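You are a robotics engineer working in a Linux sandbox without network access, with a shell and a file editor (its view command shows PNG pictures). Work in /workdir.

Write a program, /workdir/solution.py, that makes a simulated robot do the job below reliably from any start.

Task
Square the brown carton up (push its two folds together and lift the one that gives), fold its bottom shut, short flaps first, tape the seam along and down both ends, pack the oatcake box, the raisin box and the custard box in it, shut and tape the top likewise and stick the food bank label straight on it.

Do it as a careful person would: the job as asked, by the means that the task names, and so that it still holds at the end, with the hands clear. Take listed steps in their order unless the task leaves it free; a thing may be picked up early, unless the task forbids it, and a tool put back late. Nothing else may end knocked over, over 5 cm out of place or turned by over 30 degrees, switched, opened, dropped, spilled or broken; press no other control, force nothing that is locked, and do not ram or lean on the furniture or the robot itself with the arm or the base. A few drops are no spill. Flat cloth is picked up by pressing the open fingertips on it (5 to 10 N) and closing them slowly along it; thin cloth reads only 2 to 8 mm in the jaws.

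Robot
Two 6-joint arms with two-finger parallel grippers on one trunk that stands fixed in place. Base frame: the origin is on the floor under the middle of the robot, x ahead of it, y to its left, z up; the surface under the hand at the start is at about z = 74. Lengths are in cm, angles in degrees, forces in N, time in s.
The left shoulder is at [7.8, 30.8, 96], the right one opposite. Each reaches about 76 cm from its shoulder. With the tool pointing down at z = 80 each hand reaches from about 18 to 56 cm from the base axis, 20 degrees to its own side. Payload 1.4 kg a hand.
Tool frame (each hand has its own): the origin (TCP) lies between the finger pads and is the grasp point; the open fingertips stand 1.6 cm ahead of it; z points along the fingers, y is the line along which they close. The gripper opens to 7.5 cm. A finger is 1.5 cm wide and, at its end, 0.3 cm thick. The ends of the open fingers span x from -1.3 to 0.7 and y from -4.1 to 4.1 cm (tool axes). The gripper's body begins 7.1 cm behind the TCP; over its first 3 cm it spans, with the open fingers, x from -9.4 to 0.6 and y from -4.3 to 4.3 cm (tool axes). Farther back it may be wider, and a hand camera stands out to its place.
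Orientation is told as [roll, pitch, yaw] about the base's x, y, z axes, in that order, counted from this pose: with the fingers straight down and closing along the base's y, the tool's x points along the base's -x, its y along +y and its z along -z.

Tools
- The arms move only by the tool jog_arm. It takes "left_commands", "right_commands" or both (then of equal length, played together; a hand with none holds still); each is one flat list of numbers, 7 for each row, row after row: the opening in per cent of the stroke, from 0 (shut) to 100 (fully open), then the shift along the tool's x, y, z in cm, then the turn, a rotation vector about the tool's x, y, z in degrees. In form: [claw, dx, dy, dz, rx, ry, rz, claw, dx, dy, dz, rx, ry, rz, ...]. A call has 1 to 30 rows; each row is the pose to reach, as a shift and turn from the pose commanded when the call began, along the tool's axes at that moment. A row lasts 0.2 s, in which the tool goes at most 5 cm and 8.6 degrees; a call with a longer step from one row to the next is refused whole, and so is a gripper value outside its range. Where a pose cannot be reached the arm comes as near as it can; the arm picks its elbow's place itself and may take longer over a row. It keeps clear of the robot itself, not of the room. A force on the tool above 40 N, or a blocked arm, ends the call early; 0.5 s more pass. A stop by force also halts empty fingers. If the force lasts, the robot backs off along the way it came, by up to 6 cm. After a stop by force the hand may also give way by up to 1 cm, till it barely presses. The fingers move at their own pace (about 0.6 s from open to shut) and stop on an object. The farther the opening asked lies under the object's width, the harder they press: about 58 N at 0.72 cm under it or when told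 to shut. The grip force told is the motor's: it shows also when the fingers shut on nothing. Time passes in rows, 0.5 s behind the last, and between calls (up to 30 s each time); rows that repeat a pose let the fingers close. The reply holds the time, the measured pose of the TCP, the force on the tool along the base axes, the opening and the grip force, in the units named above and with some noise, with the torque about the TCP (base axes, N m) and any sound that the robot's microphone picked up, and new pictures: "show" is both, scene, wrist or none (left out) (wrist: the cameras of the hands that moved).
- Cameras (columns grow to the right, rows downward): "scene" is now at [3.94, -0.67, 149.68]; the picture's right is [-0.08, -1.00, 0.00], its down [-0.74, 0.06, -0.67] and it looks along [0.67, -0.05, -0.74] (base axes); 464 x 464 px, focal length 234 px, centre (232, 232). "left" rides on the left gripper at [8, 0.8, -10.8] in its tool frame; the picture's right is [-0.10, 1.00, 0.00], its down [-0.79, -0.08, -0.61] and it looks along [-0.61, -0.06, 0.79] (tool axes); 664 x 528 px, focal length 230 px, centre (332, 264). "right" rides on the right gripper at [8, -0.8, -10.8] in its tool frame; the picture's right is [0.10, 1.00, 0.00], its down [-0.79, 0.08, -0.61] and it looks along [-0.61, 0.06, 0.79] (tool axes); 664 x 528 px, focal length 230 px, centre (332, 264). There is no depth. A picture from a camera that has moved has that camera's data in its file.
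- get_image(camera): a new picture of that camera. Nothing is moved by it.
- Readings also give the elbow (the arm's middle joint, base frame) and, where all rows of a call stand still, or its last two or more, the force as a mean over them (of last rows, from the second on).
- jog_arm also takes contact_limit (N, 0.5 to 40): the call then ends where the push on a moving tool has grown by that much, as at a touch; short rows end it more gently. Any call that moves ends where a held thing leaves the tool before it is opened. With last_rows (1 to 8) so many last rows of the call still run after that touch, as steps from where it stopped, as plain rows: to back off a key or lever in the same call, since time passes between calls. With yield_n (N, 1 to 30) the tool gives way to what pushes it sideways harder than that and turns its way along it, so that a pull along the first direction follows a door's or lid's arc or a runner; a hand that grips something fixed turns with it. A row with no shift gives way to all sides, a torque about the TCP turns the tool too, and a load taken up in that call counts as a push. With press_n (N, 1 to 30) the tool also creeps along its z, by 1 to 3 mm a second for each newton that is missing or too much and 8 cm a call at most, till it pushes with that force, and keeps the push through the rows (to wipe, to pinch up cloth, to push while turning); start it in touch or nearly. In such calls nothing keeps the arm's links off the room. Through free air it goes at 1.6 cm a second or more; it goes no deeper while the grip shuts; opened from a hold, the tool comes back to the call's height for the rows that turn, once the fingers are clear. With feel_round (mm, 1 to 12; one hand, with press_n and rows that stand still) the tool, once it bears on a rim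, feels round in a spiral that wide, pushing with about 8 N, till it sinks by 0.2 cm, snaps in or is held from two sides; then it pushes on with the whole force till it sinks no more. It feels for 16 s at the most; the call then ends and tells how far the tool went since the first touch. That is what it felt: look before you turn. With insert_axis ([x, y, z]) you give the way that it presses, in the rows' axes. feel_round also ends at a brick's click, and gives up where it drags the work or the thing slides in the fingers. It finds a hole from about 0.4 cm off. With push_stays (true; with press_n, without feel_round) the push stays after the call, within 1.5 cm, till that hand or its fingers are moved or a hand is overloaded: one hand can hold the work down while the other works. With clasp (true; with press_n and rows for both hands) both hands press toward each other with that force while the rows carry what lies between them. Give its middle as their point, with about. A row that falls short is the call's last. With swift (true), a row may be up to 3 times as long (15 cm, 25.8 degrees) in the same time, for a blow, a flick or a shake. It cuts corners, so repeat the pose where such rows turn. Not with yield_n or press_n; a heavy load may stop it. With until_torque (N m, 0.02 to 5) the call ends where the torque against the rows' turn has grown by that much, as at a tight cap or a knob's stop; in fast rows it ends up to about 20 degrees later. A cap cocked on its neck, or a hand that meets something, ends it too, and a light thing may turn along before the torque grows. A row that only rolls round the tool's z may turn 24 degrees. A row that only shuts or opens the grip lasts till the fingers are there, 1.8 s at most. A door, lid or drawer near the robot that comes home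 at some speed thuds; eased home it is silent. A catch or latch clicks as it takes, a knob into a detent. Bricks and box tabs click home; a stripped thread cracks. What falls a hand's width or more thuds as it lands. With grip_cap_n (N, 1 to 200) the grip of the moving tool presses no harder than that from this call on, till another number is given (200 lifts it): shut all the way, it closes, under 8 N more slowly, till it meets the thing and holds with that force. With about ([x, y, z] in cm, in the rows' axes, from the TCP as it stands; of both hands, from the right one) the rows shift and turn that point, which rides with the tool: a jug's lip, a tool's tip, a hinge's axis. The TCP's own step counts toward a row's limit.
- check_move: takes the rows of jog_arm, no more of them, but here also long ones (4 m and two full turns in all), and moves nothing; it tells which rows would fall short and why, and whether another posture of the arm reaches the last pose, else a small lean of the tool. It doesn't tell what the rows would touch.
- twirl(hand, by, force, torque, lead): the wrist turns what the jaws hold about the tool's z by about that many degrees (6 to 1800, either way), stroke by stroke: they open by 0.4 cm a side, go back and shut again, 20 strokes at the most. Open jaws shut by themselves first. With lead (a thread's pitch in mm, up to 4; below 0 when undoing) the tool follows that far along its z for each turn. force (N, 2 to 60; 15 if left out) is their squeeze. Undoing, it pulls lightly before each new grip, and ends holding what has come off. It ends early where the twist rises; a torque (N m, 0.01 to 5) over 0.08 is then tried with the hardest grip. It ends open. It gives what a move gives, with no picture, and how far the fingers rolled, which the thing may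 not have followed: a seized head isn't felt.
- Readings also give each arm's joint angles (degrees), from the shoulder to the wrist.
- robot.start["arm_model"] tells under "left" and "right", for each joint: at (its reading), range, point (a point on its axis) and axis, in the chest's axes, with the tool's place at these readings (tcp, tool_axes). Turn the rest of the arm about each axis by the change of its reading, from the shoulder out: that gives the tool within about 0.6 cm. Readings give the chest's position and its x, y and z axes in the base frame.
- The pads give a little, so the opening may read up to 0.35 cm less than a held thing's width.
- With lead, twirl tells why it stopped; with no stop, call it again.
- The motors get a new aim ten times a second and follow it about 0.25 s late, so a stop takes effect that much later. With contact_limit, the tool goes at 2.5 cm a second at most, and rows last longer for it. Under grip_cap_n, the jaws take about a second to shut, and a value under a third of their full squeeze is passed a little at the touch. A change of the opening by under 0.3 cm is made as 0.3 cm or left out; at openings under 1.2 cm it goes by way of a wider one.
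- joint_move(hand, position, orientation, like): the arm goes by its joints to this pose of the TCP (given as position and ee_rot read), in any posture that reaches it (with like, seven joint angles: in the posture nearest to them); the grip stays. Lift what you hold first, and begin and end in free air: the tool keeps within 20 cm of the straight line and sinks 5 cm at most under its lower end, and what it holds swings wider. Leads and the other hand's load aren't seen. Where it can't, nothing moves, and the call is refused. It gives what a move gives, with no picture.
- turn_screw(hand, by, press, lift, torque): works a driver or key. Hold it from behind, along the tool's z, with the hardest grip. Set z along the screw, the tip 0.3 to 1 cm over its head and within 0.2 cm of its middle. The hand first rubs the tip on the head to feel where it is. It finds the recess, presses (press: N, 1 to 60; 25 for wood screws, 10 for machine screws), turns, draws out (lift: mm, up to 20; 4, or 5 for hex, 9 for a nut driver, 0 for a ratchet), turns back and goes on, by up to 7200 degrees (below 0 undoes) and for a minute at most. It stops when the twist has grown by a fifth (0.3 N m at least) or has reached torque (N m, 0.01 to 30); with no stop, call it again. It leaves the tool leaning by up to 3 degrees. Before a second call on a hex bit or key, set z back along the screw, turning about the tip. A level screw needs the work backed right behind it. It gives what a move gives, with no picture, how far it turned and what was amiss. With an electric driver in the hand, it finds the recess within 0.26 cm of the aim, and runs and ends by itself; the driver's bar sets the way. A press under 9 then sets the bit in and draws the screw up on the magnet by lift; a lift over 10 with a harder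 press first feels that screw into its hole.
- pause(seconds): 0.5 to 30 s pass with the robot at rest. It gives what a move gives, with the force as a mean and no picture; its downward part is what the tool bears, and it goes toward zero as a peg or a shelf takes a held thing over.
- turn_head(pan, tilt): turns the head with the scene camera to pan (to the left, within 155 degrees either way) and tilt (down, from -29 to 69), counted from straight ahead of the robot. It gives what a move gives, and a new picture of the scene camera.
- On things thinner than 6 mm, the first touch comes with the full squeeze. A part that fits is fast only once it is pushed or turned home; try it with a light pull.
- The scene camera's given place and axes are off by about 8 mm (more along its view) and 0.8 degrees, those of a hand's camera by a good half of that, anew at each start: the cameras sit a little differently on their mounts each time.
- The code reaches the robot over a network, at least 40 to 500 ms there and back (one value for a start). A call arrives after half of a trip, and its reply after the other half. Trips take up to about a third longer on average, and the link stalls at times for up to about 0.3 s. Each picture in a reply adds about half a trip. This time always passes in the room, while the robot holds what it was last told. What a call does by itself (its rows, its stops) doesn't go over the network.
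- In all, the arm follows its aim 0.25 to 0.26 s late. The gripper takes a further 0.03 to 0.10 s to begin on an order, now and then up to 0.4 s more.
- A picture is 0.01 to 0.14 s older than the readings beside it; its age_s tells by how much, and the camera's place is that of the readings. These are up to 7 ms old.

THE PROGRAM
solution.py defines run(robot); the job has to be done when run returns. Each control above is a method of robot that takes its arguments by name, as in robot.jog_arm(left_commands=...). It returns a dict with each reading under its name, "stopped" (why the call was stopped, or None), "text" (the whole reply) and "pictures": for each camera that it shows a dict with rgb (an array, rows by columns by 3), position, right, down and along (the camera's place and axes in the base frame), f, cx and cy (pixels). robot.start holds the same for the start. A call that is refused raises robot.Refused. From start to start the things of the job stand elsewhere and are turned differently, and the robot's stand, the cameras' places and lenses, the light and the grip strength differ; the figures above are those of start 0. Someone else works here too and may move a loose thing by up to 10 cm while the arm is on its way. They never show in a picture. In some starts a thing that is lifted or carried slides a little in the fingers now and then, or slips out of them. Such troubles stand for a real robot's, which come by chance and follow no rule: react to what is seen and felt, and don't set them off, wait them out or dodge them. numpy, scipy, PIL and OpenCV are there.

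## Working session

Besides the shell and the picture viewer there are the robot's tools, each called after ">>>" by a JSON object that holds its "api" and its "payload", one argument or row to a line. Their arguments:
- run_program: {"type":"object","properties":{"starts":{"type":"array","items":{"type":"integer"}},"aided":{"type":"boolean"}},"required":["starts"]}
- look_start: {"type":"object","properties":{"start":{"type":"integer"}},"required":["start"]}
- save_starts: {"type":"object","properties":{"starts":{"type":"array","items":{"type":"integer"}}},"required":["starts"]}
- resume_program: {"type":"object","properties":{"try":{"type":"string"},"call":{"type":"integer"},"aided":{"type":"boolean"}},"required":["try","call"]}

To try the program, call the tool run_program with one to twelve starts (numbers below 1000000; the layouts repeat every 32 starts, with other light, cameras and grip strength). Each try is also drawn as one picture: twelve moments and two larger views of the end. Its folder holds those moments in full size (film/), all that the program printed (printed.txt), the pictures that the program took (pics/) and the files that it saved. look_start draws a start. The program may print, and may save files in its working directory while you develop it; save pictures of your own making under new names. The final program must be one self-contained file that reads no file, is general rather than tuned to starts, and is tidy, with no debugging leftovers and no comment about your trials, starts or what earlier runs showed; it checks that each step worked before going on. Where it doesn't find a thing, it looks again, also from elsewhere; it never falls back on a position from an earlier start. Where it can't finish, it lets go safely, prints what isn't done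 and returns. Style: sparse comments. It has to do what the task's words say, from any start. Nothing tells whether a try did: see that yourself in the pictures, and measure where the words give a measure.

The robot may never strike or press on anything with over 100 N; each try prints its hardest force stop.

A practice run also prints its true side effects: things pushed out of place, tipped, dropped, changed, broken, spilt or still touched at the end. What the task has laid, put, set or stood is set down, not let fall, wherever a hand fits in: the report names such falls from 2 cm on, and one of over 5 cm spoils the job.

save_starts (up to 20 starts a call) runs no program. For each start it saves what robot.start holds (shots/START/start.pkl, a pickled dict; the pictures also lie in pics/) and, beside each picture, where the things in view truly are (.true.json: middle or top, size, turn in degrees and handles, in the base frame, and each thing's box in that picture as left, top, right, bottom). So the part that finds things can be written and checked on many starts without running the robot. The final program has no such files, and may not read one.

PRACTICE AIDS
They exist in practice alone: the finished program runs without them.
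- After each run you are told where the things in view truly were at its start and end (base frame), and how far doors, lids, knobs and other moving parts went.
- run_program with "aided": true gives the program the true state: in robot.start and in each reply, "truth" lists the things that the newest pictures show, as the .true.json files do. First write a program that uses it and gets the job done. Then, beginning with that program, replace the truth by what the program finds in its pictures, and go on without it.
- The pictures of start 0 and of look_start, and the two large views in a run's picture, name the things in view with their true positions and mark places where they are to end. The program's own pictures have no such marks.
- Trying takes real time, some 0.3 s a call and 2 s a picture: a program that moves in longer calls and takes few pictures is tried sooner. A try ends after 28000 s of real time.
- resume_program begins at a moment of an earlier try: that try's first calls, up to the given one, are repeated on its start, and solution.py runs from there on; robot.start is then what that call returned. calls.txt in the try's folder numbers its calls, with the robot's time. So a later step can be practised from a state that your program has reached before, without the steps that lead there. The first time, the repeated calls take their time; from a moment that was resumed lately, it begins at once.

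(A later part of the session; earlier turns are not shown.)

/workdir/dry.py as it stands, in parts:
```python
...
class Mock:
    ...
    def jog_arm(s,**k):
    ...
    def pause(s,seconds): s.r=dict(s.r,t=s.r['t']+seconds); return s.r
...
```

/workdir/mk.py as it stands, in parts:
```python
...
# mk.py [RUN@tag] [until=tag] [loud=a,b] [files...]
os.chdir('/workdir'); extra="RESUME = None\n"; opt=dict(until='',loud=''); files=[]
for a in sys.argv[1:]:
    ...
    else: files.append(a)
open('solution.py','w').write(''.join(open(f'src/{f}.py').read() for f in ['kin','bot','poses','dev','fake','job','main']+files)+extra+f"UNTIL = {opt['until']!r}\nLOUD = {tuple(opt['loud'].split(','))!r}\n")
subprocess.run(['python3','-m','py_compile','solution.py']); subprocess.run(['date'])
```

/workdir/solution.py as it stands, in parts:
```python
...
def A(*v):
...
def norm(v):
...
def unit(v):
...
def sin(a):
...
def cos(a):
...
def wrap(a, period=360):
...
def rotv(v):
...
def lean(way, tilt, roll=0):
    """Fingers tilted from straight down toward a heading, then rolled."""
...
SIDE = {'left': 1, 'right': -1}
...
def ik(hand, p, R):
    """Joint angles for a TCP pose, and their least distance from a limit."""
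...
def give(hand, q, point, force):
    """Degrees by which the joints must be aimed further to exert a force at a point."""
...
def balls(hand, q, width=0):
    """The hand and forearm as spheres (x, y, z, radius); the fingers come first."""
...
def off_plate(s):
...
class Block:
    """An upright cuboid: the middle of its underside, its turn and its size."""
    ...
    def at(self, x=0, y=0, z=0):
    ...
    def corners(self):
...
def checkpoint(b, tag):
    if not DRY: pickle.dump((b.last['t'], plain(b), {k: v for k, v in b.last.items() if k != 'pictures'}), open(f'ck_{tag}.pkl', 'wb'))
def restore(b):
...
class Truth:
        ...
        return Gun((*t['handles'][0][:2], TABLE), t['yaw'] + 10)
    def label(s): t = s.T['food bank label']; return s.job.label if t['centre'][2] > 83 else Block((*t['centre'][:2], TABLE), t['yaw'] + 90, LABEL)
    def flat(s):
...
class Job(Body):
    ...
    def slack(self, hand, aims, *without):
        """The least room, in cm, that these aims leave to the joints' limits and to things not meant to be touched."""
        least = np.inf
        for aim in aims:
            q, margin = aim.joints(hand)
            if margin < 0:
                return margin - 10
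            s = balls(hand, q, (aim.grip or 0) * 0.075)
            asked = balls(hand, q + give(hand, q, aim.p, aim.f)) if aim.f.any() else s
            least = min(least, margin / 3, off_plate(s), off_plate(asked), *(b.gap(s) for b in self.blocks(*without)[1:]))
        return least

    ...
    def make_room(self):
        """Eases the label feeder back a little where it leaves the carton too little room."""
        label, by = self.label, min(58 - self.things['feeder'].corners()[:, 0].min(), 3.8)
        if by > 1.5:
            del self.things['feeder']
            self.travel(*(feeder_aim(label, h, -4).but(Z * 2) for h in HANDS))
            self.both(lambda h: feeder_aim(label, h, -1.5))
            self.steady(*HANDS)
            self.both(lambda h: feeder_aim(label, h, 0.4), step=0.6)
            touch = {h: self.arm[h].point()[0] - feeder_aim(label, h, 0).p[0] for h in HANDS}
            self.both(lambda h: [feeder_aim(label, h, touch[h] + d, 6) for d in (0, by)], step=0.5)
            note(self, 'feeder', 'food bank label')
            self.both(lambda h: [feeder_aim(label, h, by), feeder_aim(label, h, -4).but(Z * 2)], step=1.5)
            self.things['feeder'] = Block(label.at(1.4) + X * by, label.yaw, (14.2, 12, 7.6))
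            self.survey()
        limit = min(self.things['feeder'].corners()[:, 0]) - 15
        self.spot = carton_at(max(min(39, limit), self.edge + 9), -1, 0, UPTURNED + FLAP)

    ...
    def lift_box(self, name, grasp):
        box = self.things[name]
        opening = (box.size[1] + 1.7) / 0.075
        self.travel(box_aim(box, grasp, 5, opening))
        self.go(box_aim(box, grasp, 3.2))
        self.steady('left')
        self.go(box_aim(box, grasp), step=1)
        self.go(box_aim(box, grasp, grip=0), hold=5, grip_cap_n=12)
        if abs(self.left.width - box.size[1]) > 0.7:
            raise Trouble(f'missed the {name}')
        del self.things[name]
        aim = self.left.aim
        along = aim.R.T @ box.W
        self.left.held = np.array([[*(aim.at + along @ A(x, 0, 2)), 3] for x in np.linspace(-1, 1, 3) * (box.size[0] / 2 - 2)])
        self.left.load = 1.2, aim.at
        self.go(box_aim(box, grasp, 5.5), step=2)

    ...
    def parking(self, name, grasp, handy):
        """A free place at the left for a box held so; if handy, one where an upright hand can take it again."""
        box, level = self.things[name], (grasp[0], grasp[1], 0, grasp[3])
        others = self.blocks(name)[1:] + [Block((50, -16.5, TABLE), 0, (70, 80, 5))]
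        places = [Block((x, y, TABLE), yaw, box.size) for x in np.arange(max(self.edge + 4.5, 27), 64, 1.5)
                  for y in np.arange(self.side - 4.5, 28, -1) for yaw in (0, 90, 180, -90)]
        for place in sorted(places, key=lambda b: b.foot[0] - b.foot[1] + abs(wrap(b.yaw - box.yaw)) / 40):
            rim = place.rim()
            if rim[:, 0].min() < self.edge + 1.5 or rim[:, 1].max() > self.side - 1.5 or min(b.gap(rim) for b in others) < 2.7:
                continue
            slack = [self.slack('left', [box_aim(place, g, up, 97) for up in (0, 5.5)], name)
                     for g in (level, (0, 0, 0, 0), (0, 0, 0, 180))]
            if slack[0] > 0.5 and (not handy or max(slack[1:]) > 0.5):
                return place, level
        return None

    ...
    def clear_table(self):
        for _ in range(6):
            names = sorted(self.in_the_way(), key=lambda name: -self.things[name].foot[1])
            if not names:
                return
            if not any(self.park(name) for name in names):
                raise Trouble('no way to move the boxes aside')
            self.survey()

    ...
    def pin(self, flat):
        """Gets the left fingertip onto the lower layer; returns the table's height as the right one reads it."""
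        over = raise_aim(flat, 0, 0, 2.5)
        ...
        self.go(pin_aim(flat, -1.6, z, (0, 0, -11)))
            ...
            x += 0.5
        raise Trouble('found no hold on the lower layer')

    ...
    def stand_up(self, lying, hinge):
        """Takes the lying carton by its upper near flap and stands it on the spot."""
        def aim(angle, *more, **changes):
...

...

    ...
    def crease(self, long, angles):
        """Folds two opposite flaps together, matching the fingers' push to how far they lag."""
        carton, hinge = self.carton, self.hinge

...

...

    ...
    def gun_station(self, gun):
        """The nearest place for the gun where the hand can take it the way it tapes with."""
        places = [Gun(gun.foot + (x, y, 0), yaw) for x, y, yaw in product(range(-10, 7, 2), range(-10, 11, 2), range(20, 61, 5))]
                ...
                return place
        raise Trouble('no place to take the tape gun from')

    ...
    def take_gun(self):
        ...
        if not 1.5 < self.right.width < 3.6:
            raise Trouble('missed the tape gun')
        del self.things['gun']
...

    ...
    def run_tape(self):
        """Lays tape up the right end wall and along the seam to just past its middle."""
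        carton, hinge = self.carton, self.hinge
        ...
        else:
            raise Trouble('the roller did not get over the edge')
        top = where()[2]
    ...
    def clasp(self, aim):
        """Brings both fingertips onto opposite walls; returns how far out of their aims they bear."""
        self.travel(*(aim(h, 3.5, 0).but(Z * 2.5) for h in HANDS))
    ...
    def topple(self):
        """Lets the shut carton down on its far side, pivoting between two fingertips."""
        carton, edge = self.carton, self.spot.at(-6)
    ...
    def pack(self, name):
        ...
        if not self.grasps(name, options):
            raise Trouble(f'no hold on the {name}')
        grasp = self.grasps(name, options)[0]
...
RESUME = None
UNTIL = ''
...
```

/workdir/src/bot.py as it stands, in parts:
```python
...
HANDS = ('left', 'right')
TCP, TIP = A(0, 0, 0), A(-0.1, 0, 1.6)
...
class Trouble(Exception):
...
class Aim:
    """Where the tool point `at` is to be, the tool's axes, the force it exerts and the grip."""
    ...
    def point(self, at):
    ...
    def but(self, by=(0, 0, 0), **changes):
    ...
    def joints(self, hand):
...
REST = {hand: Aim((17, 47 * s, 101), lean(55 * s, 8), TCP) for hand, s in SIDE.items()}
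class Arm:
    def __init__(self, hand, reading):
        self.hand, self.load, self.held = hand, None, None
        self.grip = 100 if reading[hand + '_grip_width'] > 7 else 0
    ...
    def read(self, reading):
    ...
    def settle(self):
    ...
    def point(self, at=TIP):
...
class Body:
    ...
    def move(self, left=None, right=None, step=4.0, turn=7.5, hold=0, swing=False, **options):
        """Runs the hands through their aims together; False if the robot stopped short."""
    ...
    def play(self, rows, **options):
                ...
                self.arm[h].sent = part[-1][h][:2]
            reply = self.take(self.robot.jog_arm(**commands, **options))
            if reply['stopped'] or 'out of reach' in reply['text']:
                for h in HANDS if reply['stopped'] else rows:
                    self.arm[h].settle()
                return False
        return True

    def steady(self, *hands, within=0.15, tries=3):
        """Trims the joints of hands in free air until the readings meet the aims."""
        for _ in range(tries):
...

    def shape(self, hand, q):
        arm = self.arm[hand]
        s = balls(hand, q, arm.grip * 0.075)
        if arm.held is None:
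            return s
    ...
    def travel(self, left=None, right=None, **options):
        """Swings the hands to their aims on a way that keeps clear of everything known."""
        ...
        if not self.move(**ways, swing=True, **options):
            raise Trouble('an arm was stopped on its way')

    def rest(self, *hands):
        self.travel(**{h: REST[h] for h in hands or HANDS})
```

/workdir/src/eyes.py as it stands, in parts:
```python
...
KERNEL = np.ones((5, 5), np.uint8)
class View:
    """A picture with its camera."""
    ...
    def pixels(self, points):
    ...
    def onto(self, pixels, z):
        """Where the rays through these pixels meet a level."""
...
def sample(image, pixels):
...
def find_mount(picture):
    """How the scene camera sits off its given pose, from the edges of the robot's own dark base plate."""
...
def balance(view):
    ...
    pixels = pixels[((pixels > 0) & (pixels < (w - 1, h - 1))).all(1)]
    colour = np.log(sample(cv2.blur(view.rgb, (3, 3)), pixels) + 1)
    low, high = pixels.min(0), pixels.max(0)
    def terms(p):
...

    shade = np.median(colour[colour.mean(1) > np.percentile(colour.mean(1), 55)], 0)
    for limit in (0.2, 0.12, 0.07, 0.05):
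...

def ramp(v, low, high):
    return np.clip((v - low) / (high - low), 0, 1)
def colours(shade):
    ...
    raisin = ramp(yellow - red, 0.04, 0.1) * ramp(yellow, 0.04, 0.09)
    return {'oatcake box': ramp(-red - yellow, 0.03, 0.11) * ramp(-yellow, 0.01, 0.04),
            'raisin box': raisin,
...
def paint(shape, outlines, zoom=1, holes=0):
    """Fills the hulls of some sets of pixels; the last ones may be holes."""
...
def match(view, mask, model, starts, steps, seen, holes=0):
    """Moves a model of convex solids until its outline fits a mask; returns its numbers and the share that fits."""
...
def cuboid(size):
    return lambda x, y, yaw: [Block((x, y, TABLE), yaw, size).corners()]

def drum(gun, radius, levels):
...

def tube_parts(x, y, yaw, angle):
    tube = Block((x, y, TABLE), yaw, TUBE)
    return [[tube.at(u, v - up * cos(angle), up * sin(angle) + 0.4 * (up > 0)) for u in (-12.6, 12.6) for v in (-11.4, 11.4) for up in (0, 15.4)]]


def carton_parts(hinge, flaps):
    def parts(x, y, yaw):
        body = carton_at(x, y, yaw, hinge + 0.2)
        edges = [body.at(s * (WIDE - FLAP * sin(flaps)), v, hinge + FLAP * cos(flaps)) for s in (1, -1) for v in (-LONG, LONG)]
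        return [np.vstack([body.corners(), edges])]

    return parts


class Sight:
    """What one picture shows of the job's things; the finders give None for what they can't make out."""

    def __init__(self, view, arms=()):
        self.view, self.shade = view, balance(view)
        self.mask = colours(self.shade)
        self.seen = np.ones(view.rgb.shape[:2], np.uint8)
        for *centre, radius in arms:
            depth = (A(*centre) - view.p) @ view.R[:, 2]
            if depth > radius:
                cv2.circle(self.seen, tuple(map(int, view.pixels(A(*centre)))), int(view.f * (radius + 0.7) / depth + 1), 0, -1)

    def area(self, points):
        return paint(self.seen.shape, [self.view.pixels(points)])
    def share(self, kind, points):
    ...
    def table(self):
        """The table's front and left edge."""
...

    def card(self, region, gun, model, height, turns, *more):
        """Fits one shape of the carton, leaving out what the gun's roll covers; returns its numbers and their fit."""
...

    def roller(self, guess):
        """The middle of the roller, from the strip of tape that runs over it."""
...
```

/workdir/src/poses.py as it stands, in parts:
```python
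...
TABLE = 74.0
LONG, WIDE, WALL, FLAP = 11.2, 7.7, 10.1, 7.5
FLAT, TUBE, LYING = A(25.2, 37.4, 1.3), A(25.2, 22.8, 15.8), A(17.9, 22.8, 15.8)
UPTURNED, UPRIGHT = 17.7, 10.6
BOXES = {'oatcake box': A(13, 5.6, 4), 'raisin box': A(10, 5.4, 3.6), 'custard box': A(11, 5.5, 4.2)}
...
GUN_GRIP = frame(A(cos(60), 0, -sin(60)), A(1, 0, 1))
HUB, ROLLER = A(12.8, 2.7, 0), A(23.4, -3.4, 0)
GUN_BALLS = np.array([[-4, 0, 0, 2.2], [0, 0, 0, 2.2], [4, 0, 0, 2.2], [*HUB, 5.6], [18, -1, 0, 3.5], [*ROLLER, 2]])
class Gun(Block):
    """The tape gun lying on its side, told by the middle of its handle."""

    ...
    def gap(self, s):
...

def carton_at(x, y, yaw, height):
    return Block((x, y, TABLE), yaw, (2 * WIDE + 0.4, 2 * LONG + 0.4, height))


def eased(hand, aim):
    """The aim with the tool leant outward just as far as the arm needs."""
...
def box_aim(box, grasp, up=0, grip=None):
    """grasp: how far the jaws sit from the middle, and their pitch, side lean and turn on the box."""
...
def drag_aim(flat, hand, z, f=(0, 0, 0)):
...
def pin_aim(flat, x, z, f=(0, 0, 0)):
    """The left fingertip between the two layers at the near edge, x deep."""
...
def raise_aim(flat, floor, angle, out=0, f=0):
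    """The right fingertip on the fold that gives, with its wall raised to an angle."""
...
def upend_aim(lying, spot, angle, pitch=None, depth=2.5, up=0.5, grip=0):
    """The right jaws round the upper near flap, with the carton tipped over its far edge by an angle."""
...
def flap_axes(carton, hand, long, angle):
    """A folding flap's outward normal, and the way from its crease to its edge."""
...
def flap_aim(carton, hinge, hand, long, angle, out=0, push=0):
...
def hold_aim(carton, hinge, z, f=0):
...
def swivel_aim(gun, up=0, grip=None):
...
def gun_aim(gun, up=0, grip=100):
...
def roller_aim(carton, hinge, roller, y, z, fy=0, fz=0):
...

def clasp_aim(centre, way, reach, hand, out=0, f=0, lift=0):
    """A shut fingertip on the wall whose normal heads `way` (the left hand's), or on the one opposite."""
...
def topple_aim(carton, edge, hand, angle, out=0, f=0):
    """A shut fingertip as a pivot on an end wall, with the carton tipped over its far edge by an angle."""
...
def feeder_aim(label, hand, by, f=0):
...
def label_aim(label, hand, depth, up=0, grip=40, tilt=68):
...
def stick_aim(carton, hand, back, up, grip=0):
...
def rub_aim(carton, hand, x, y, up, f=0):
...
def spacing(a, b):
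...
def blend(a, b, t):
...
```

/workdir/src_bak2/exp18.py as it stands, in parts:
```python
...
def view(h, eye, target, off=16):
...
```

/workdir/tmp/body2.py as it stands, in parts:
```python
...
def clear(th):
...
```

```bash
cd /workdir && python3 - <<'E'
s=open('/workdir/src/eyes.py').read()
a=s.index("    shade = np.median(colour["); b=s.index("def ramp(")
s=s[:a]+'''    colour -= (white := np.median(colour[colour[:, 2] >= np.percentile(colour[:, 2], 60)], 0))
    k, M = np.zeros((6, 3)), terms(pixels)
    for limit in (0.2, 0.12, 0.07, 0.05):
        off = colour - M @ k
        good = (np.abs(off.mean(1)) < limit * 1.5) & (np.ptp(off, axis=1) < limit * 0.7)
        k = np.linalg.solve(M[good].T @ M[good] + np.diag([0.1, 0.3, 0.3, 0.6, 0.6, 0.6]), M[good].T @ colour[good])
    return view.rgb / np.float32(np.exp(white + terms(np.stack(np.meshgrid(np.arange(w), np.arange(h)), -1)) @ k))


'''+s[b:]
s=s.replace("    colour -= (white := np.median(colour[colour[:, 2] >= np.percentile(colour[:, 2], 60)], 0))\n","    white = np.median(colour[colour[:, 2] >= np.percentile(colour[:, 2], 60)], 0)\n    colour -= white\n")
s=s.replace("    colour = np.log(sample(cv2.blur","    if len(pixels) < 50:\n        raise Trouble('the table is out of view')\n    colour = np.log(sample(cv2.blur")
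s=s.replace("return lambda x, y, yaw: [Block((x, y, TABLE), yaw, size).corners()]","return lambda x, y, yaw: [Block((x, y, TABLE), yaw, size - A(0.5, 0.5, 0)).corners()]")
a=s.index("def tube_parts("); b=s.index("class Sight:")
s=s[:a]+'''def tube_parts(x, y, yaw, angle):
    tube = Block((x, y, TABLE), yaw, TUBE)
    return [[tube.at(u, v - up * cos(angle), up * sin(angle) + 0.4 * (up > 0)) for u in (-12.3, 12.3) for v in (-11.1, 11.1) for up in (0, 15.2)]]


class Form:
    """A state of the carton: its size, and a model of its outline with the numbers to try."""

    def __init__(self, size, model=None, turns=range(-90, 90, 15), more=((),)):
        self.size, self.model, self.starts = size, model or cuboid(size), [(yaw, *m) for yaw in turns for m in more]


def standing(hinge, short, long):
    def parts(x, y, yaw):
        body = Block((x, y, TABLE), yaw, (2 * WIDE - 0.1, 2 * LONG - 0.1, hinge + 0.2))
        flaps = [[body.at(s * (WIDE - r * sin(long)), v, hinge + r * cos(long)) for v in (-11, 11) for r in (0, FLAP)] for s in (1, -1)]
        flaps += [[body.at(u, s * (LONG - r * sin(short)), hinge + r * cos(short)) for u in (-7.5, 7.5) for r in (0, 7)] for s in (1, -1)]
        return [body.corners(), *flaps]

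    return Form(A(2 * WIDE + 0.4, 2 * LONG + 0.4, hinge + max(FLAP * cos(long), 0.3)), parts)


FLAT_FORM, LYING_FORM = Form(FLAT, cuboid(FLAT - (0.1, 0.4, 0.3))), Form(LYING, turns=range(-45, 46, 15))
TUBE_FORM = Form(TUBE, tube_parts, range(-30, 31, 15), [(a,) for a in (30, 60, 90)])


'''+s[b:]
a=s.index("    def card(self"); b=s.index("    def roller(self")
s=s[:a]+'''    def card(self, region, gun, form):
        """The carton in a given form, with how well that fits; what the gun's roll covers is left out."""
        seen = self.seen * (1 - self.area(drum(gun, 6.2, (0, 5.8)))) if gun else self.seen
        patches = self.patches('card', region, 60, 0.3, seen)
        if not patches:
            return None
        x, y, _ = self.view.onto(patches[0].mean(0), TABLE + form.size[2] / 2)
        near = self.area(Block((x, y, TABLE), 0, (46, 54, form.size[2])).corners())
        mask = cv2.morphologyEx(self.mask['card'] * near, cv2.MORPH_CLOSE, KERNEL)
        starts = [(x + u, y + v, *start) for start in form.starts for u, v in ((-2, 0), (1, 0), (0, 4), (0, -4))]
        numbers = match(self.view, mask, form.model, starts, (1.5, 1.5, 6, 6)[:len(starts[0])], seen)[0]
        outline = paint(seen.shape, [self.view.pixels(part) for part in form.model(*numbers)])
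        patch = np.zeros_like(seen)
        patch[tuple(patches[0].T[::-1])] = 1
        agreed = outline * np.maximum(cv2.dilate(np.uint8(mask > 0.5), KERNEL[:3, :3]), cv2.erode(outline, KERNEL, iterations=2))
        carton = Block((*numbers[:2], TABLE), wrap(numbers[2], 180), form.size)
        carton.angle, carton.fit = numbers[-1], (agreed * seen).sum() / max((np.maximum(patch, outline) * seen).sum(), 1)
        return carton

    def taped(self, carton, height, side):
        """The share of one half of the seam that has tape on both its sides."""
        strip = self.share('tape', [[carton.at(x, side * y, height) for x in (-0.8, 0.8)] for y in np.arange(0.3, 10.6, 0.5)])
        return (strip.min(1) > 0.4).mean()

'''+s[b:]
open('/workdir/src/eyes.py','w').write(s)

s=open('/workdir/src/bot.py').read()
s=s.replace("self.hand, self.load, self.held = hand, None, None","self.hand, self.load, self.held, self.way_out = hand, None, None, []")
s=s.replace("""            reply = self.take(self.robot.jog_arm(**commands, **options))
            if reply['stopped'] or 'out of reach' in reply['text']:
                for h in HANDS if reply['stopped'] else rows:
                    self.arm[h].settle()
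                return False
""","""            try:
                reply = self.take(self.robot.jog_arm(**commands, **options))
            except self.robot.Refused:
                reply = {'stopped': 'refused'}
            if reply['stopped'] or 'out of reach' in reply['text']:
                for h in HANDS if reply['stopped'] else rows:
                    self.arm[h].settle()
                return False
""")
s=s.replace("""    def rest(self, *hands):
        self.travel(**{h: REST[h] for h in hands or HANDS})""","""    def rest(self, *hands):
        away = [h for h in hands or HANDS if norm(self.arm[h].q - REST[h].joints(h)[0]) > 1]
        if away:
            self.travel(**{h: REST[h] for h in away})""")
s=s.replace("                break\n\n\n    def shape","                break\n\n    def shape")
open('/workdir/src/bot.py','w').write(s)
E
cat > src/job.py <<'E'


# ---------------------------------------------------------------- looking and recovering

class Worker(Body):
    def __init__(self, robot):
        super().__init__(robot)
        self.table = Block((65, -10, TABLE - 10), 0, (90, 150, 10))
        self.things, self.packed, self.put_down = {}, [], None
        self.form, self.hinge, self.label, self.gun_home = FLAT_FORM, UPTURNED, None, None

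    def blocks(self, *without):
        return [self.table] + [b for name, b in self.things.items() if name not in without]

    def slack(self, hand, aims, *without):
        """The least room, in cm, that these aims leave to the joints' limits and to things not meant to be touched."""
        least = np.inf
        for aim in aims:
            q, margin = aim.joints(hand)
            if margin < 0:
                return margin - 10
            s = balls(hand, q, (aim.grip or 0) * 0.075)
            asked = balls(hand, q + give(hand, q, aim.p, aim.f)) if aim.f.any() else s
            least = min(least, margin / 3, off_plate(s), off_plate(asked), *(b.gap(s) for b in self.blocks(*without)[1:]))
        return least

    def go(self, left=None, right=None, **options):
        if not self.move(left, right, **options):
            raise Trouble('an arm was stopped')

    def one(self, hand, aims, **options):
        self.go(**{hand: aims}, **options)

    def both(self, aims, **options):
        self.go(*map(aims, HANDS), **options)

    def wait(self, seconds):
        self.take(self.robot.pause(seconds=seconds))

    def look(self):
        picture = self.robot.get_image(camera='scene')['pictures']['scene']
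        arms = np.vstack([self.shape(h, ik(h, arm.p, arm.R)[0]) for h, arm in self.arm.items()])
        self.sight = Sight(View(picture, self.mount), arms)
        return self.sight

    def peer(self, hand):
        """A look through a hand's camera, with the dark fingers left out."""
        sight = Sight(View(self.robot.get_image(camera=hand)['pictures'][hand]))
        sight.seen = 1 - cv2.dilate(np.uint8(sight.shade.max(2) < 0.42) * (sight.mask['dark'] > 0.9) * (sight.mask['oatcake box'] < 0.5), KERNEL)
        return sight

    def seek(self, name, finder):
        """Finds a thing in the newest picture, or else from other places."""
        found = finder(self.sight)
        for pan, tilt in ((25, 62), (-25, 62)):
            if found is None:
                self.take(self.robot.turn_head(pan=pan, tilt=tilt))
                found = finder(self.look())
                self.take(self.robot.turn_head(**HEAD))
        for hand in HANDS:
            if found is None:
                self.travel(**{hand: LOOKOUT[hand]})
                found = finder(self.peer(hand))
                self.rest()
        if found is None:
            raise Trouble(f'the {name} is not to be seen as it should be')
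        return found

    def survey(self):
        self.rest()
        self.look()
        for name in BOXES:
            if name not in self.packed:
                self.things[name] = self.seek(name, lambda sight: sight.box(name, self.top))
        self.things['gun'] = self.seek('tape gun', lambda sight: sight.gun(self.top))
        self.find_label(self.label is None)
        note(self, 'survey')

    def find_label(self, needed):
        def finder(sight):
            return sight.label(Block((self.edge + 36, self.side - 50, TABLE), 0, (36, 100, 5)))

        self.label = self.seek('label', finder) if needed else finder(self.sight) or self.label
        self.things['feeder'] = Block(self.label.at(1.4), self.label.yaw, (14.2, 12, 7.6))

    def likeliest(self, sight, forms):
        fits = [(sight.card(self.top, self.things.get('gun'), form), form) for form in forms]
        return max((f for f in fits if f[0] and f[0].fit > 0.88), key=lambda f: f[0].fit, default=None)

    def find_carton(self, *forms):
        """Surveys the table and finds the carton in the form it last had, or in the likeliest of those given."""
        self.survey()
        self.things['carton'], self.form = self.seek('carton', lambda sight: self.likeliest(sight, forms or [self.form]))
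        note(self, 'carton')
        return self.things['carton']

    def expect(self, place, form=None):
        self.form = form or self.form
        self.things['carton'] = Block(place.foot, place.yaw, self.form.size)

    def unmoved(self, name, old, new, within):
        note(self, 'unmoved', name, new and (new.foot - old.foot)[:2], new and round(wrap(new.yaw - old.yaw, 180), 1), getattr(new, 'fit', ''))
        if new is None or norm(new.foot - old.foot) > within or abs(wrap(new.yaw - old.yaw, 180)) > 5 * within:
            raise Trouble(f'the {name} has moved')

    def confirm_carton(self):
        self.unmoved('carton', self.things['carton'], self.look().card(self.top, self.things.get('gun'), self.form), 1.6)

    def back_off(self):
        """Sets down what a hand still holds and takes both hands clear."""
        for hand, arm in self.arm.items():
            if arm.width < 1 and arm.held is not None:
                arm.held = arm.load = self.put_down = None
            way, arm.way_out = arm.way_out, []
            if not way and norm(arm.p - REST[hand].p) > 4:
                grip = arm.grip if arm.held is not None or arm.grip < 5 and arm.width < 0.15 else min(100, arm.width / 0.075 + 30)
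                here = Aim(arm.p, arm.R, TCP, grip=grip)
                backward = -arm.R[:, 2] * (arm.held is None)
                options = [here.but(by) for by in (backward * 5 + Z * 3, backward * 2 + Z * 5, Z * 5, Z * 2)]
                way = [here, next((aim for aim in options if self.slack(hand, [aim], *self.things) > 0), here)]
            if way:
                self.move(**{hand: way}, step=1.2)
        put_down, self.put_down = self.put_down, None
        if put_down:
            put_down()

    def attempt(self, step, *args, tries=4):
        for left in reversed(range(tries)):
            try:
                return step(*args)
            except Trouble as trouble:
                print(f'{step.__name__}: {trouble}')
                self.back_off()
                if not left:
                    raise


# ---------------------------------------------------------------- the job

class Job(Worker):
    def begin(self):
        self.rest()
        self.mount = find_mount(self.take(self.robot.turn_head(**HEAD))['pictures']['scene'])
        self.edge, self.side = self.look().table()
        self.top = Block((self.edge + 26, self.side - 63, TABLE), 0, (52, 126, 5))
        self.find_carton()

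    def make_room(self):
        """Eases the label feeder back a little where it leaves the carton too little room."""
        self.find_carton()
        self.feeder_home = self.feeder_home or self.label
        label = self.label
        by = min(58 - self.things['feeder'].corners()[:, 0].min(), 3.6 - norm(label.foot - self.feeder_home.foot))
        if by > 1.5:
            del self.things['feeder']
            self.travel(*(feeder_aim(label, h, -4).but(Z * 2) for h in HANDS))
            self.both(lambda h: feeder_aim(label, h, -1.5))
            self.steady(*HANDS)
            self.both(lambda h: feeder_aim(label, h, 0.4), step=0.6)
            touch = {h: self.arm[h].point()[0] - feeder_aim(label, h, 0).p[0] for h in HANDS}
            self.both(lambda h: [feeder_aim(label, h, touch[h] + d, 6) for d in (0, by)], step=0.5)
            note(self, 'feeder', 'food bank label')
            self.both(lambda h: [feeder_aim(label, h, by), feeder_aim(label, h, -4).but(Z * 2)], step=1.5)
            self.things['feeder'] = Block(label.at(1.4) + X * by, label.yaw, (14.2, 12, 7.6))
            self.find_carton()

    @property
    def spot(self):
        """Where the carton is worked on."""
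        limit = self.things['feeder'].corners()[:, 0].min() - 15
        return Block((max(min(39, limit), self.edge + 9), -1, TABLE), 0, self.form.size)

    # ------------------------------------------------------------ boxes

    def grasps(self, name, options):
        box = self.things[name]
        opening = (box.size[1] + 1.7) / 0.075
        rated = []
        for grasp in options:
            aims = [box_aim(box, grasp, up, opening) for up in (0, 5)]
            if min(aim.joints('left')[1] for aim in aims) > 3:
                room = min(self.slack('left', aims[:1], name), 0.5)
                rated.append((abs(grasp[0]) * 3 + abs(grasp[1]) / 2 + abs(grasp[2]) * 2 - room * 25, room, grasp))
        return [grasp for _, room, grasp in sorted(rated) if room > -0.8]

    def lift_box(self, name, grasp):
        box = self.things[name]
        opening = (box.size[1] + 1.7) / 0.075
        self.travel(box_aim(box, grasp, 5, opening))
        self.go(box_aim(box, grasp, 3.2))
        self.steady('left')
        self.unmoved(name, box, self.peer('left').box(name, Block(box.foot, 0, (24, 24, 4))), 2.2)
        self.go(box_aim(box, grasp), step=1)
        if self.left.p[2] > self.left.aim.point(TCP)[2] + 1:
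            raise Trouble(f'a finger came down on the {name}')
        self.go(box_aim(box, grasp, grip=0), hold=5, grip_cap_n=12)
        note(self, 'box', name, self.left.width)
        if abs(self.left.width - box.size[1]) > 0.7:
            raise Trouble(f'missed the {name}')
        del self.things[name]
        aim = self.left.aim
        along = aim.R.T @ box.W
        self.left.held = np.array([[*(aim.at + along @ A(x, 0, 2)), 3] for x in np.linspace(-1, 1, 3) * (box.size[0] / 2 - 2)])
        self.left.load, self.put_down = (1.2, aim.at), lambda: self.set_box(name, box, grasp)
        self.go(box_aim(box, grasp, 5.5), step=2)

    def release(self, by):
        self.left.held = self.left.load = self.put_down = None
        self.go(self.left.aim.but(grip=min(100, (self.left.width + by) / 0.075)), hold=3)

    def set_box(self, name, place, grasp):
        self.travel(box_aim(place, grasp, 5.5))
        self.go([box_aim(place, grasp, 1.5), box_aim(place, grasp, -0.2)], step=1.2)
        self.release(1.7)
        self.things[name] = place
        self.go(box_aim(place, grasp, 5))

    def parking(self, name, grasp, handy):
        """A free place at the left for a box held so; if handy, one where an upright hand can take it again."""
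        box, level = self.things[name], (grasp[0], grasp[1], 0, grasp[3])
        others = self.blocks(name)[1:] + [Block((50, -16.5, TABLE), 0, (70, 80, 5))]
        places = [Block((x, y, TABLE), yaw, box.size) for x in np.arange(max(self.edge + 4.5, 27), 64, 1.5)
                  for y in np.arange(self.side - 4.5, 28, -1) for yaw in (0, 90, 180, -90)]
        for place in sorted(places, key=lambda b: b.foot[0] - b.foot[1] + abs(wrap(b.yaw - box.yaw)) / 40):
            rim = place.rim()
            if rim[:, 0].min() < self.edge + 1.5 or rim[:, 1].max() > self.side - 1.5 or min(b.gap(rim) for b in others) < 2.7:
                continue
            slack = [self.slack('left', [box_aim(place, g, up, 97) for up in (0, 5.5)], name)
                     for g in (level, (0, 0, 0, 0), (0, 0, 0, 180))]
            if slack[0] > 0.5 and (not handy or max(slack[1:]) > 0.5):
                return place, level
        return None

    def park(self, name):
        options = [(shift, pitch, side, turn) for turn in (0, 180) for shift in (0, 2, -2)
                   for pitch in range(-50, 51, 10) for side in (0, 8, -8, 16, -16, 24, -24)]
        for handy, grasp in product((True, False), self.grasps(name, options)[:6]):
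            found = self.parking(name, grasp, handy)
            if found:
                self.lift_box(name, grasp)
                self.set_box(name, *found)
                return True
        return False

    def clear_table(self):
        zone = Block((38, -14.5, TABLE), 0, (46, 80, 5))
        for _ in range(6):
            self.find_carton()
            names = [name for name in BOXES if name in self.things and zone.gap(self.things[name].rim()) < 0]
            if not names:
                return
            if not any(self.park(name) for name in sorted(names, key=lambda name: -self.things[name].foot[1])):
                break
        raise Trouble('no way to move the boxes aside')

    # ------------------------------------------------------------ squaring up

    def opening_slack(self, flat):
        swept = Block(flat.at(0, 6), flat.yaw, (25.2, 49.4, 15))
        room = min(spacing(b, swept) for name, b in self.things.items() if name != 'carton')
        room = min(room, flat.at(-14, 6)[0] - self.edge, flat.corners()[:, 0].min() - self.edge + 2)
        if room < 0:
            return room - 3
        tube = Block(flat.at(0, 7.6), flat.yaw, TUBE)
        left = [pin_aim(flat, x, 0, (0, 0, -f)) for x, f in ((-1.6, 0), (-1.6, 11), (1, 22))]
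        right = [raise_aim(flat, 0.2, a, out) for a, out in ((0, 2.5), (45, 0), (90, 0), (140, 0))]
        right += [upend_aim(tube, self.spot, 0, *more, grip=100) for more in ((45, -2.5), (27, 2.5, 0))]
        return min(room, self.slack('left', left, 'carton'), self.slack('right', right, 'carton'))

    def flat_place(self, flat):
        places = [Block((x, y, TABLE), yaw, FLAT) for x in np.arange(35, 54, 1.0) for y in range(-26, -3, 2) for yaw in range(-20, 21, 5)]
        places.sort(key=lambda b: norm(b.foot - flat.foot) + abs(b.yaw - flat.yaw) / 6 + abs(b.yaw) / 4 + abs(b.foot[1] + 13) / 3)
        best = -np.inf, None
        for place in places:
            best = max(best, (self.opening_slack(place), place), key=lambda b: b[0])
            if best[0] > 1.5:
                break
        return best

    def drag(self, flat, place):
        self.travel(*(drag_aim(flat, h, 6) for h in HANDS))
        self.confirm_carton()
        self.both(lambda h: drag_aim(flat, h, 0.2), step=1.5)
        z = {h: self.arm[h].point()[2] - TABLE for h in HANDS}
        way = [blend(flat, place, t) for t in np.linspace(0, 1, 5)]
        pull = {h: unit(drag_aim(place, h, 0).p - drag_aim(flat, h, 0).p + 1e-3) * 3 - Z * 6 for h in HANDS}
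        self.both(lambda h: [drag_aim(flat, h, z[h], -Z * 6)] + [drag_aim(b, h, z[h], pull[h]) for b in way], step=1.2)
        self.both(lambda h: [drag_aim(place, h, z[h], -Z * 3), drag_aim(place, h, z[h]), drag_aim(place, h, 6)])
        self.expect(place)

    def lay_out(self):
        """Slides the flat carton to where both hands can open it."""
        for _ in range(3):
            flat = self.things['carton']
            slack, place = self.flat_place(flat)
            note(self, 'lay', place.foot, place.yaw, slack, self.opening_slack(flat))
            if self.opening_slack(flat) > min(slack - 0.5, 0.7) and abs(flat.yaw) < 22:
                return
            self.drag(flat, place)
            self.find_carton()

    def pin(self, flat):
        """Gets the left fingertip onto the lower layer; returns the table's height as the right one reads it."""
        over = raise_aim(flat, 0, 0, 2.5)
        self.travel(pin_aim(flat, -1.6, 5), over.but(Z * 8))
        self.confirm_carton()
        self.go(pin_aim(flat, -1.6, -0.8), over.but(-Z * 0.6), step=1.2)
        z, floor = (self.arm[h].point()[2] - TABLE for h in HANDS)
        self.go(pin_aim(flat, -1.6, z, (0, 0, -11)))
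        bare, x = self.left.point()[2], 1.0
        for up in (0.6, 0.85, 0.4):
            self.go([pin_aim(flat, x - 2.5, z + up + 0.4), pin_aim(flat, x - 1.8, z + up)], step=0.6)
            self.steady('left', within=0.12)
            self.go(pin_aim(flat, x, z + up), step=0.5)
            self.go(pin_aim(flat, x, z + 0.35, (0, 0, -11)))
            note(self, 'pin', round(self.left.point()[2] - bare, 2))
            if 0.12 < self.left.point()[2] - bare < 0.55:
                self.go(pin_aim(flat, x, z + 0.35, (3, 0, -22)))
                return floor
            self.go(pin_aim(flat, x, z + 1.2))
            x += 0.5
        raise Trouble('found no hold on the lower layer')

    def see_fold(self):
        """The carton's outline when flat, and how far its wall stands up, with the hands on it."""
        carton, self.form = self.likeliest(self.look(), (FLAT_FORM, TUBE_FORM)) or (None, self.form)
        if carton is None:
            raise Trouble('lost sight of the carton')
        self.things['carton'] = carton
        note(self, 'carton')
        return unfolded(carton, self.form)

    def square_up(self):
        flat, angle = unfolded(self.find_carton(FLAT_FORM, TUBE_FORM), self.form)
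        if angle > 84:
            return
        if self.form is FLAT_FORM:
            self.lay_out()
            flat = self.things['carton']
        floor = self.pin(flat)
        flat, angle = self.see_fold()
        self.go(right=[raise_aim(flat, floor + 0.3, angle, out) for out in (2, -1)], step=0.6)
        self.go(right=[raise_aim(flat, floor, max(a, angle), 0, 6) for a in (0, 3, 10, 20, 30, 45, 60)], step=1.2)
        bend = 132
        for _ in range(3):
            self.go(right=[raise_aim(flat, floor, a, 0, 4) for a in np.linspace(75, bend, 6)], step=1.2)
            note(self, 'bent', bend)
            self.wait(8)
            self.go(right=[raise_aim(flat, floor, a, 1) for a in (bend - 10, 112, 100)] + [raise_aim(flat, floor, 88, 5)], step=1.5)
            angle = self.see_fold()[1]
            if not 55 < angle < 87:
                break
            bend = min(bend + (90 - angle) * 1.3, 152)
        self.go(self.left.aim.but(f=(0, 0, 0)))
        self.go(self.left.aim.but(flat.W @ A(-2.5, 1, 2)), self.right.aim.but((0, -3, 3)), step=1)
        self.go(self.left.aim.but(flat.W @ A(0, 5, 5)))
        if unfolded(self.find_carton(FLAT_FORM, TUBE_FORM), self.form)[1] < 84:
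            raise Trouble('the carton is not square')

    def stand_up(self, hinge, form):
        """Takes the lying carton by its upper near flap and stands it on the spot."""
        def aim(angle, *more, **changes):
            return upend_aim(lying, spot, angle, *more, **changes)

        upright = standing(hinge, 0, 0)
        lying, spot = self.find_carton(form, upright), self.spot
        if self.form is form:
            self.travel(right=aim(0, 50, -3, grip=100).but((0, -3, 2)))
            self.confirm_carton()
            self.go(right=[aim(0, 45, -2.5, 0, 100), aim(0, up=0, grip=100)], step=2)
            self.go(right=[aim(0, up=0, grip=45), aim(10, grip=32), aim(20, grip=20)], step=1.5)
            self.go(right=aim(20), hold=4, grip_cap_n=20)
            note(self, 'pinched', self.right.width)
            if not 0.1 < self.right.width < 1:
                raise Trouble('missed the flap')
            self.go(right=[aim(a) for a in range(27, 91, 9)], step=2, turn=3)
            note(self, 'stood')
            self.go(right=[aim(90, up=-0.2), aim(90, up=-0.2, grip=50)], step=1, hold=2)
            self.go(right=[aim(90, 70, -2.5, grip=70), aim(90, 55, -3.5, grip=70).but((-2, -5, 0))], step=1.5)
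            self.expect(spot, upright)
            self.find_carton(form, upright)
        if self.form is form:
            raise Trouble('the carton did not stand up')
        self.hinge = hinge

    # ------------------------------------------------------------ moving the carton

    def clasp(self, aim):
        """Brings both fingertips onto opposite walls; returns how far out of their aims they bear."""
        self.travel(*(aim(h, 3.5, 0).but(Z * 2.5) for h in HANDS))
        self.confirm_carton()
        self.both(lambda h: aim(h, 1.5, 0), step=2)
        self.steady(*HANDS)
        self.both(lambda h: [aim(h, 0, 0), aim(h, -0.3, 4)], step=0.7)
        out = np.mean([(self.arm[h].point() - aim(h, 0, 0).p) @ (aim(h, 1, 0).p - aim(h, 0, 0).p) for h in HANDS])
        note(self, 'clasp', round(out, 2))
        if abs(out) > 1.2:
            raise Trouble('the fingers did not meet the walls')
        return out

    def swing(self, goal, turn):
        """Holds two opposite walls between shut fingertips, slides the carton and turns it as far as the arms allow."""
        def aim(h, out, f, t=0, up=0):
            centre = carton.foot + (goal - carton.foot) * t + Z * (self.hinge - 2.8 + up)
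            return clasp_aim(centre, way + by * t, reach, h, out, f, 0.7 * (f > 0))

        carton = self.things['carton']
        pairs = [(90 + wrap(carton.yaw + offset, 180), reach) for offset, reach in ((0, LONG), (90, WIDE))]
        strokes = [(np.clip(way + turn, 45, 135) - way, way, reach) for way, reach in pairs if abs(way - 90) < 53]
        by, way, reach = min(strokes, key=lambda s: abs(turn - s[0]))
        out = self.clasp(aim)
        self.both(lambda h: [aim(h, out, 5.5)] + [aim(h, out, 5.5, t, 0.4) for t in np.linspace(0, 1, 9)] + [aim(h, out, 5.5, 1)], step=1)
        note(self, 'swung')
        self.both(lambda h: [aim(h, out, 0, 1), aim(h, 2, 0, 1), aim(h, 2.5, 0, 1, 3)], step=1)
        self.expect(Block(goal, carton.yaw + by, carton.size))

    def position(self, place=None, taped_end=False):
        """Brings the standing carton square onto its place; if asked, with its taped end to the left."""
        for _ in range(7):
            carton, goal = self.find_carton(), (place or self.spot).foot
            turn, off = -carton.yaw, carton.foot - goal
            if taped_end and self.sight.taped(carton, self.hinge + 0.3, -1) > self.sight.taped(carton, self.hinge + 0.3, 1) + 0.3:
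                turn = (turn + 200) % 360 - 20 if abs(turn) < 20 else wrap(turn + 180)
            if abs(turn) < 8 and -1.6 < off[0] < 3 and abs(off[1]) < 3:
                return carton
            self.swing(goal, turn)
        raise Trouble('the carton does not come into place')

    def topple(self):
        """Lets the shut carton down on its far side, pivoting between two fingertips."""
        def aim(h, out, f, angle=0):
            return topple_aim(carton, edge, h, angle, out, f)

        shut = standing(UPTURNED, 90, 90)
        if self.sight.taped(self.find_carton(shut), UPTURNED + 0.3, 1) < 0.3:
            return
        carton, edge = self.position(), self.spot.at(-6)
        out = self.clasp(aim)
        self.both(lambda h: [aim(h, out, 6, a) for a in range(0, 91, 10)], step=1, hold=2)
        note(self, 'toppled')
        self.both(lambda h: [aim(h, out, 0, 90), aim(h, 2, 0, 90), aim(h, 3.5, 0, 90).but(Z * 3)], step=1)
        self.expect(Block(edge + X * LYING[0] / 2, 0, LYING), LYING_FORM)
        if self.sight.taped(self.find_carton(LYING_FORM), LYING[2], 1) > 0.3:
            raise Trouble('the carton did not tip over')

    # ------------------------------------------------------------ flaps

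    def crease(self, long, angles):
        """Folds two opposite flaps together, matching the fingers' push to how far they lag."""
        def aim(h, angle, out=0, push=0, down=0):
            aim = flap_aim(carton, self.hinge, h, long, angle, out, push)
            return aim.but(f=aim.f - Z * down)

        carton = self.position()
        self.travel(*(aim(h, 0, 3) for h in HANDS))
        self.confirm_carton()
        self.both(lambda h: aim(h, 0, 1.5))
        self.steady(*HANDS)
        self.both(lambda h: aim(h, 0), step=1)
        push, down = 5.5 if long else 4, dict.fromkeys(HANDS, 0)
        for angle in angles:
            for _ in range(3):
                self.both(lambda h: aim(h, angle, 0, push, down[h]), step=1)
                off = {h: arm.point(arm.aim.at) - arm.aim.p for h, arm in self.arm.items()}
                lag = np.mean([flap_axes(carton, h, long, angle)[0] @ off[h] for h in HANDS])
                note(self, 'crease' if long else 'crs', angle, round(lag, 2), round(push, 1), A(*down.values()))
                push = np.clip(push + 1.8 * lag, 2, 12 if angle < 120 else 7)
                for h in HANDS:
                    down[h] = np.clip(down[h] + 1.5 * (off[h][2] - lag * sin(angle)), -3, 3)
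                if lag < 0.45:
                    break
            if lag > 2:
                raise Trouble('a flap does not give')
        if long:
            self.both(lambda h: aim(h, angle, 0, 9))
        self.wait(4)
        self.both(lambda h: [aim(h, a, 1.5) for a in np.linspace(angle - 12, angle / 2, 5)], step=1.5)
        return carton

    def fold_short(self):
        carton = self.crease(False, (14, 24, 34, 46, 60, 75, 92, 110, 130, 146))
        self.both(lambda h: flap_aim(carton, self.hinge, h, False, 50, 4), step=2)
        note(self, 'short')
        folded = standing(self.hinge, 90, 0)
        self.find_carton(folded, self.form)
        if self.form is not folded:
            raise Trouble('a short flap still stands')

    def fold_long(self):
        carton, before = self.crease(True, (12, 18, 24, 30, 36, 43, 50, 58, 66, 74, 82, 90)), self.form
        self.go(self.left.aim.but((0, 3, 4)), self.right.aim.but((-1, -6, 3)))
        note(self, 'short')
        self.expect(carton, standing(self.hinge, 90, 53))
        self.find_carton(self.form, before)
        if self.form is before:
            raise Trouble('a long flap still stands')

    def hold(self, carton):
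        """Presses both long flaps shut under the left hand's open jaws."""
        above = carton.size[2] - self.hinge
        self.travel(hold_aim(carton, self.hinge, above + 3))
        self.confirm_carton()
        self.steady('left')
        self.go([hold_aim(carton, self.hinge, min(z, above), f) for z, f in ((4, 0), (2, 3), (0.4, 8), (0.4, 13))], step=1)
        note(self, 'held')
        if abs(self.left.point()[2] - self.left.aim.p[2]) > 1.3:
            raise Trouble('the flaps do not lie flat')
        self.things['carton'] = Block(carton.foot, carton.yaw, (*carton.size[:2], self.hinge + 0.3))

    # ------------------------------------------------------------ tape

    def confirm_gun(self, gun):
        self.unmoved('tape gun', gun, self.peer('right').gun(Block(gun.at(6), 0, (36, 36, 6))), 2.5)

    def swivel_gun(self, to):
        gun = self.things['gun']
        self.travel(right=swivel_aim(gun, 8, 100))
        self.confirm_gun(gun)
        self.go(right=swivel_aim(gun), step=2)
        self.go(right=swivel_aim(gun, 0, 0), hold=3, grip_cap_n=200)
        if not 1.5 < self.right.width < 3.6:
            raise Trouble('missed the tape gun')
        self.go(right=[swivel_aim(blend(gun, to, t), 0.5) for t in (0, 0.5, 1)] + [swivel_aim(to)], step=1, turn=3)
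        self.go(right=swivel_aim(to, 0, 100), hold=2)
        self.go(right=swivel_aim(to, 8))
        self.things['gun'] = to
        self.survey()

    def gun_slack(self, gun):
        return self.slack('right', [gun_aim(gun, up) for up in (0, 8)], 'gun')

    def gun_station(self, gun):
        """The nearest place for the gun where the hand can take it the way it tapes with."""
        places = [Gun(gun.foot + (x, y, 0), yaw) for x, y, yaw in product(range(-10, 7, 2), range(-10, 11, 2), range(20, 61, 5))]
        others = self.blocks('gun')[1:] + [Block(self.spot.foot, 0, (40, 54, 10))]
        for place in sorted(places, key=lambda g: norm(g.at(9.5) - gun.at(9.5)) + abs(g.yaw - gun.yaw) / 6):
            if place.at(-9)[0] > self.edge and self.gun_slack(place) > 3.5 and min(b.gap(place.rim()) for b in others) > 2:
                return place
        raise Trouble('no place to take the tape gun from')

    def ready_gun(self):
        self.survey()
        self.gun_home = self.gun_home or self.things['gun']
        for _ in range(2):
            if self.gun_slack(self.things['gun']) < 1:
                self.swivel_gun(self.gun_station(self.things['gun']))

    def stow_gun(self):
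        """Leaves the gun as it was found."""
        for _ in range(3):
            self.survey()
            gun, home = self.things['gun'], self.gun_home
            if norm(gun.at(9.5) - home.at(9.5)) < 2 and abs(gun.yaw - home.yaw) < 10:
                return
            self.swivel_gun(home)
        raise Trouble('the tape gun is not back in its place')

    def take_gun(self):
        gun = self.things['gun']
        self.travel(right=gun_aim(gun, 8))
        self.go(right=gun_aim(gun, 3.5))
        self.steady('right')
        self.confirm_gun(gun)
        self.go(right=gun_aim(gun), step=1.2)
        self.go(right=gun_aim(gun, grip=0), hold=4, grip_cap_n=200)
        note(self, 'gun', self.right.width)
        if not 1.5 < self.right.width < 3.6:
            raise Trouble('missed the tape gun')
        place = gun if self.gun_slack(gun) > 3 else self.gun_station(gun)
        del self.things['gun']
        self.right.held = np.column_stack([(GUN_BALLS[:, :3] - 2 * X) @ GUN_GRIP, GUN_BALLS[:, 3]])
        self.right.load, self.put_down = (4.5, GUN_GRIP.T @ X * 8), lambda: self.set_gun(place)
        self.go(right=gun_aim(gun, 10, 0), step=2)
        return place

    def set_gun(self, place):
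        self.travel(right=gun_aim(place, 9, 0), step=3, turn=6)
        self.go(right=[gun_aim(place, 3, 0), gun_aim(place, 0.3, 0)], step=1.2)
        self.right.held = self.right.load = self.put_down = None
        self.go(right=gun_aim(place, 0, 0), step=1)
        self.go(right=gun_aim(place), hold=3)
        self.things['gun'] = place
        self.go(right=gun_aim(place, 8), step=2)

    def run_tape(self, carton):
        """Lays tape up the right end wall and along the seam to just past its middle."""
        def aim(*more):
            return roller_aim(carton, self.hinge, roller, *more)

        def where():
            return carton.W.T @ (self.right.point(roller) - carton.at(z=self.hinge))

        roller = GUN_GRIP.T @ (ROLLER - 2 * X)
        self.travel(right=aim(-LONG - 6, -3), step=3, turn=6)
        self.steady('right')
        seen = self.look().roller(self.right.point(roller))
        note(self, 'roller', seen is not None and seen - self.right.point(roller))
        if seen is None:
            raise Trouble('the tape gun sits askew in the hand')
        roller = self.right.R.T @ (seen - self.right.p)
        self.go(right=aim(-LONG - 3.5, -5.5), step=1)
        self.steady('right')
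        self.go(right=aim(-LONG + 0.3, -5.5), step=0.7, hold=1)
        wall = where()[1]
        note(self, 'wall', where())
        self.right.way_out = [aim(-LONG - 5, 0), aim(-LONG - 6, 5)]
        self.go(right=[aim(wall, -5.5, 4), aim(wall, -1, 4)], step=0.7)
        for z in np.arange(-0.4, 4.5, 0.6):
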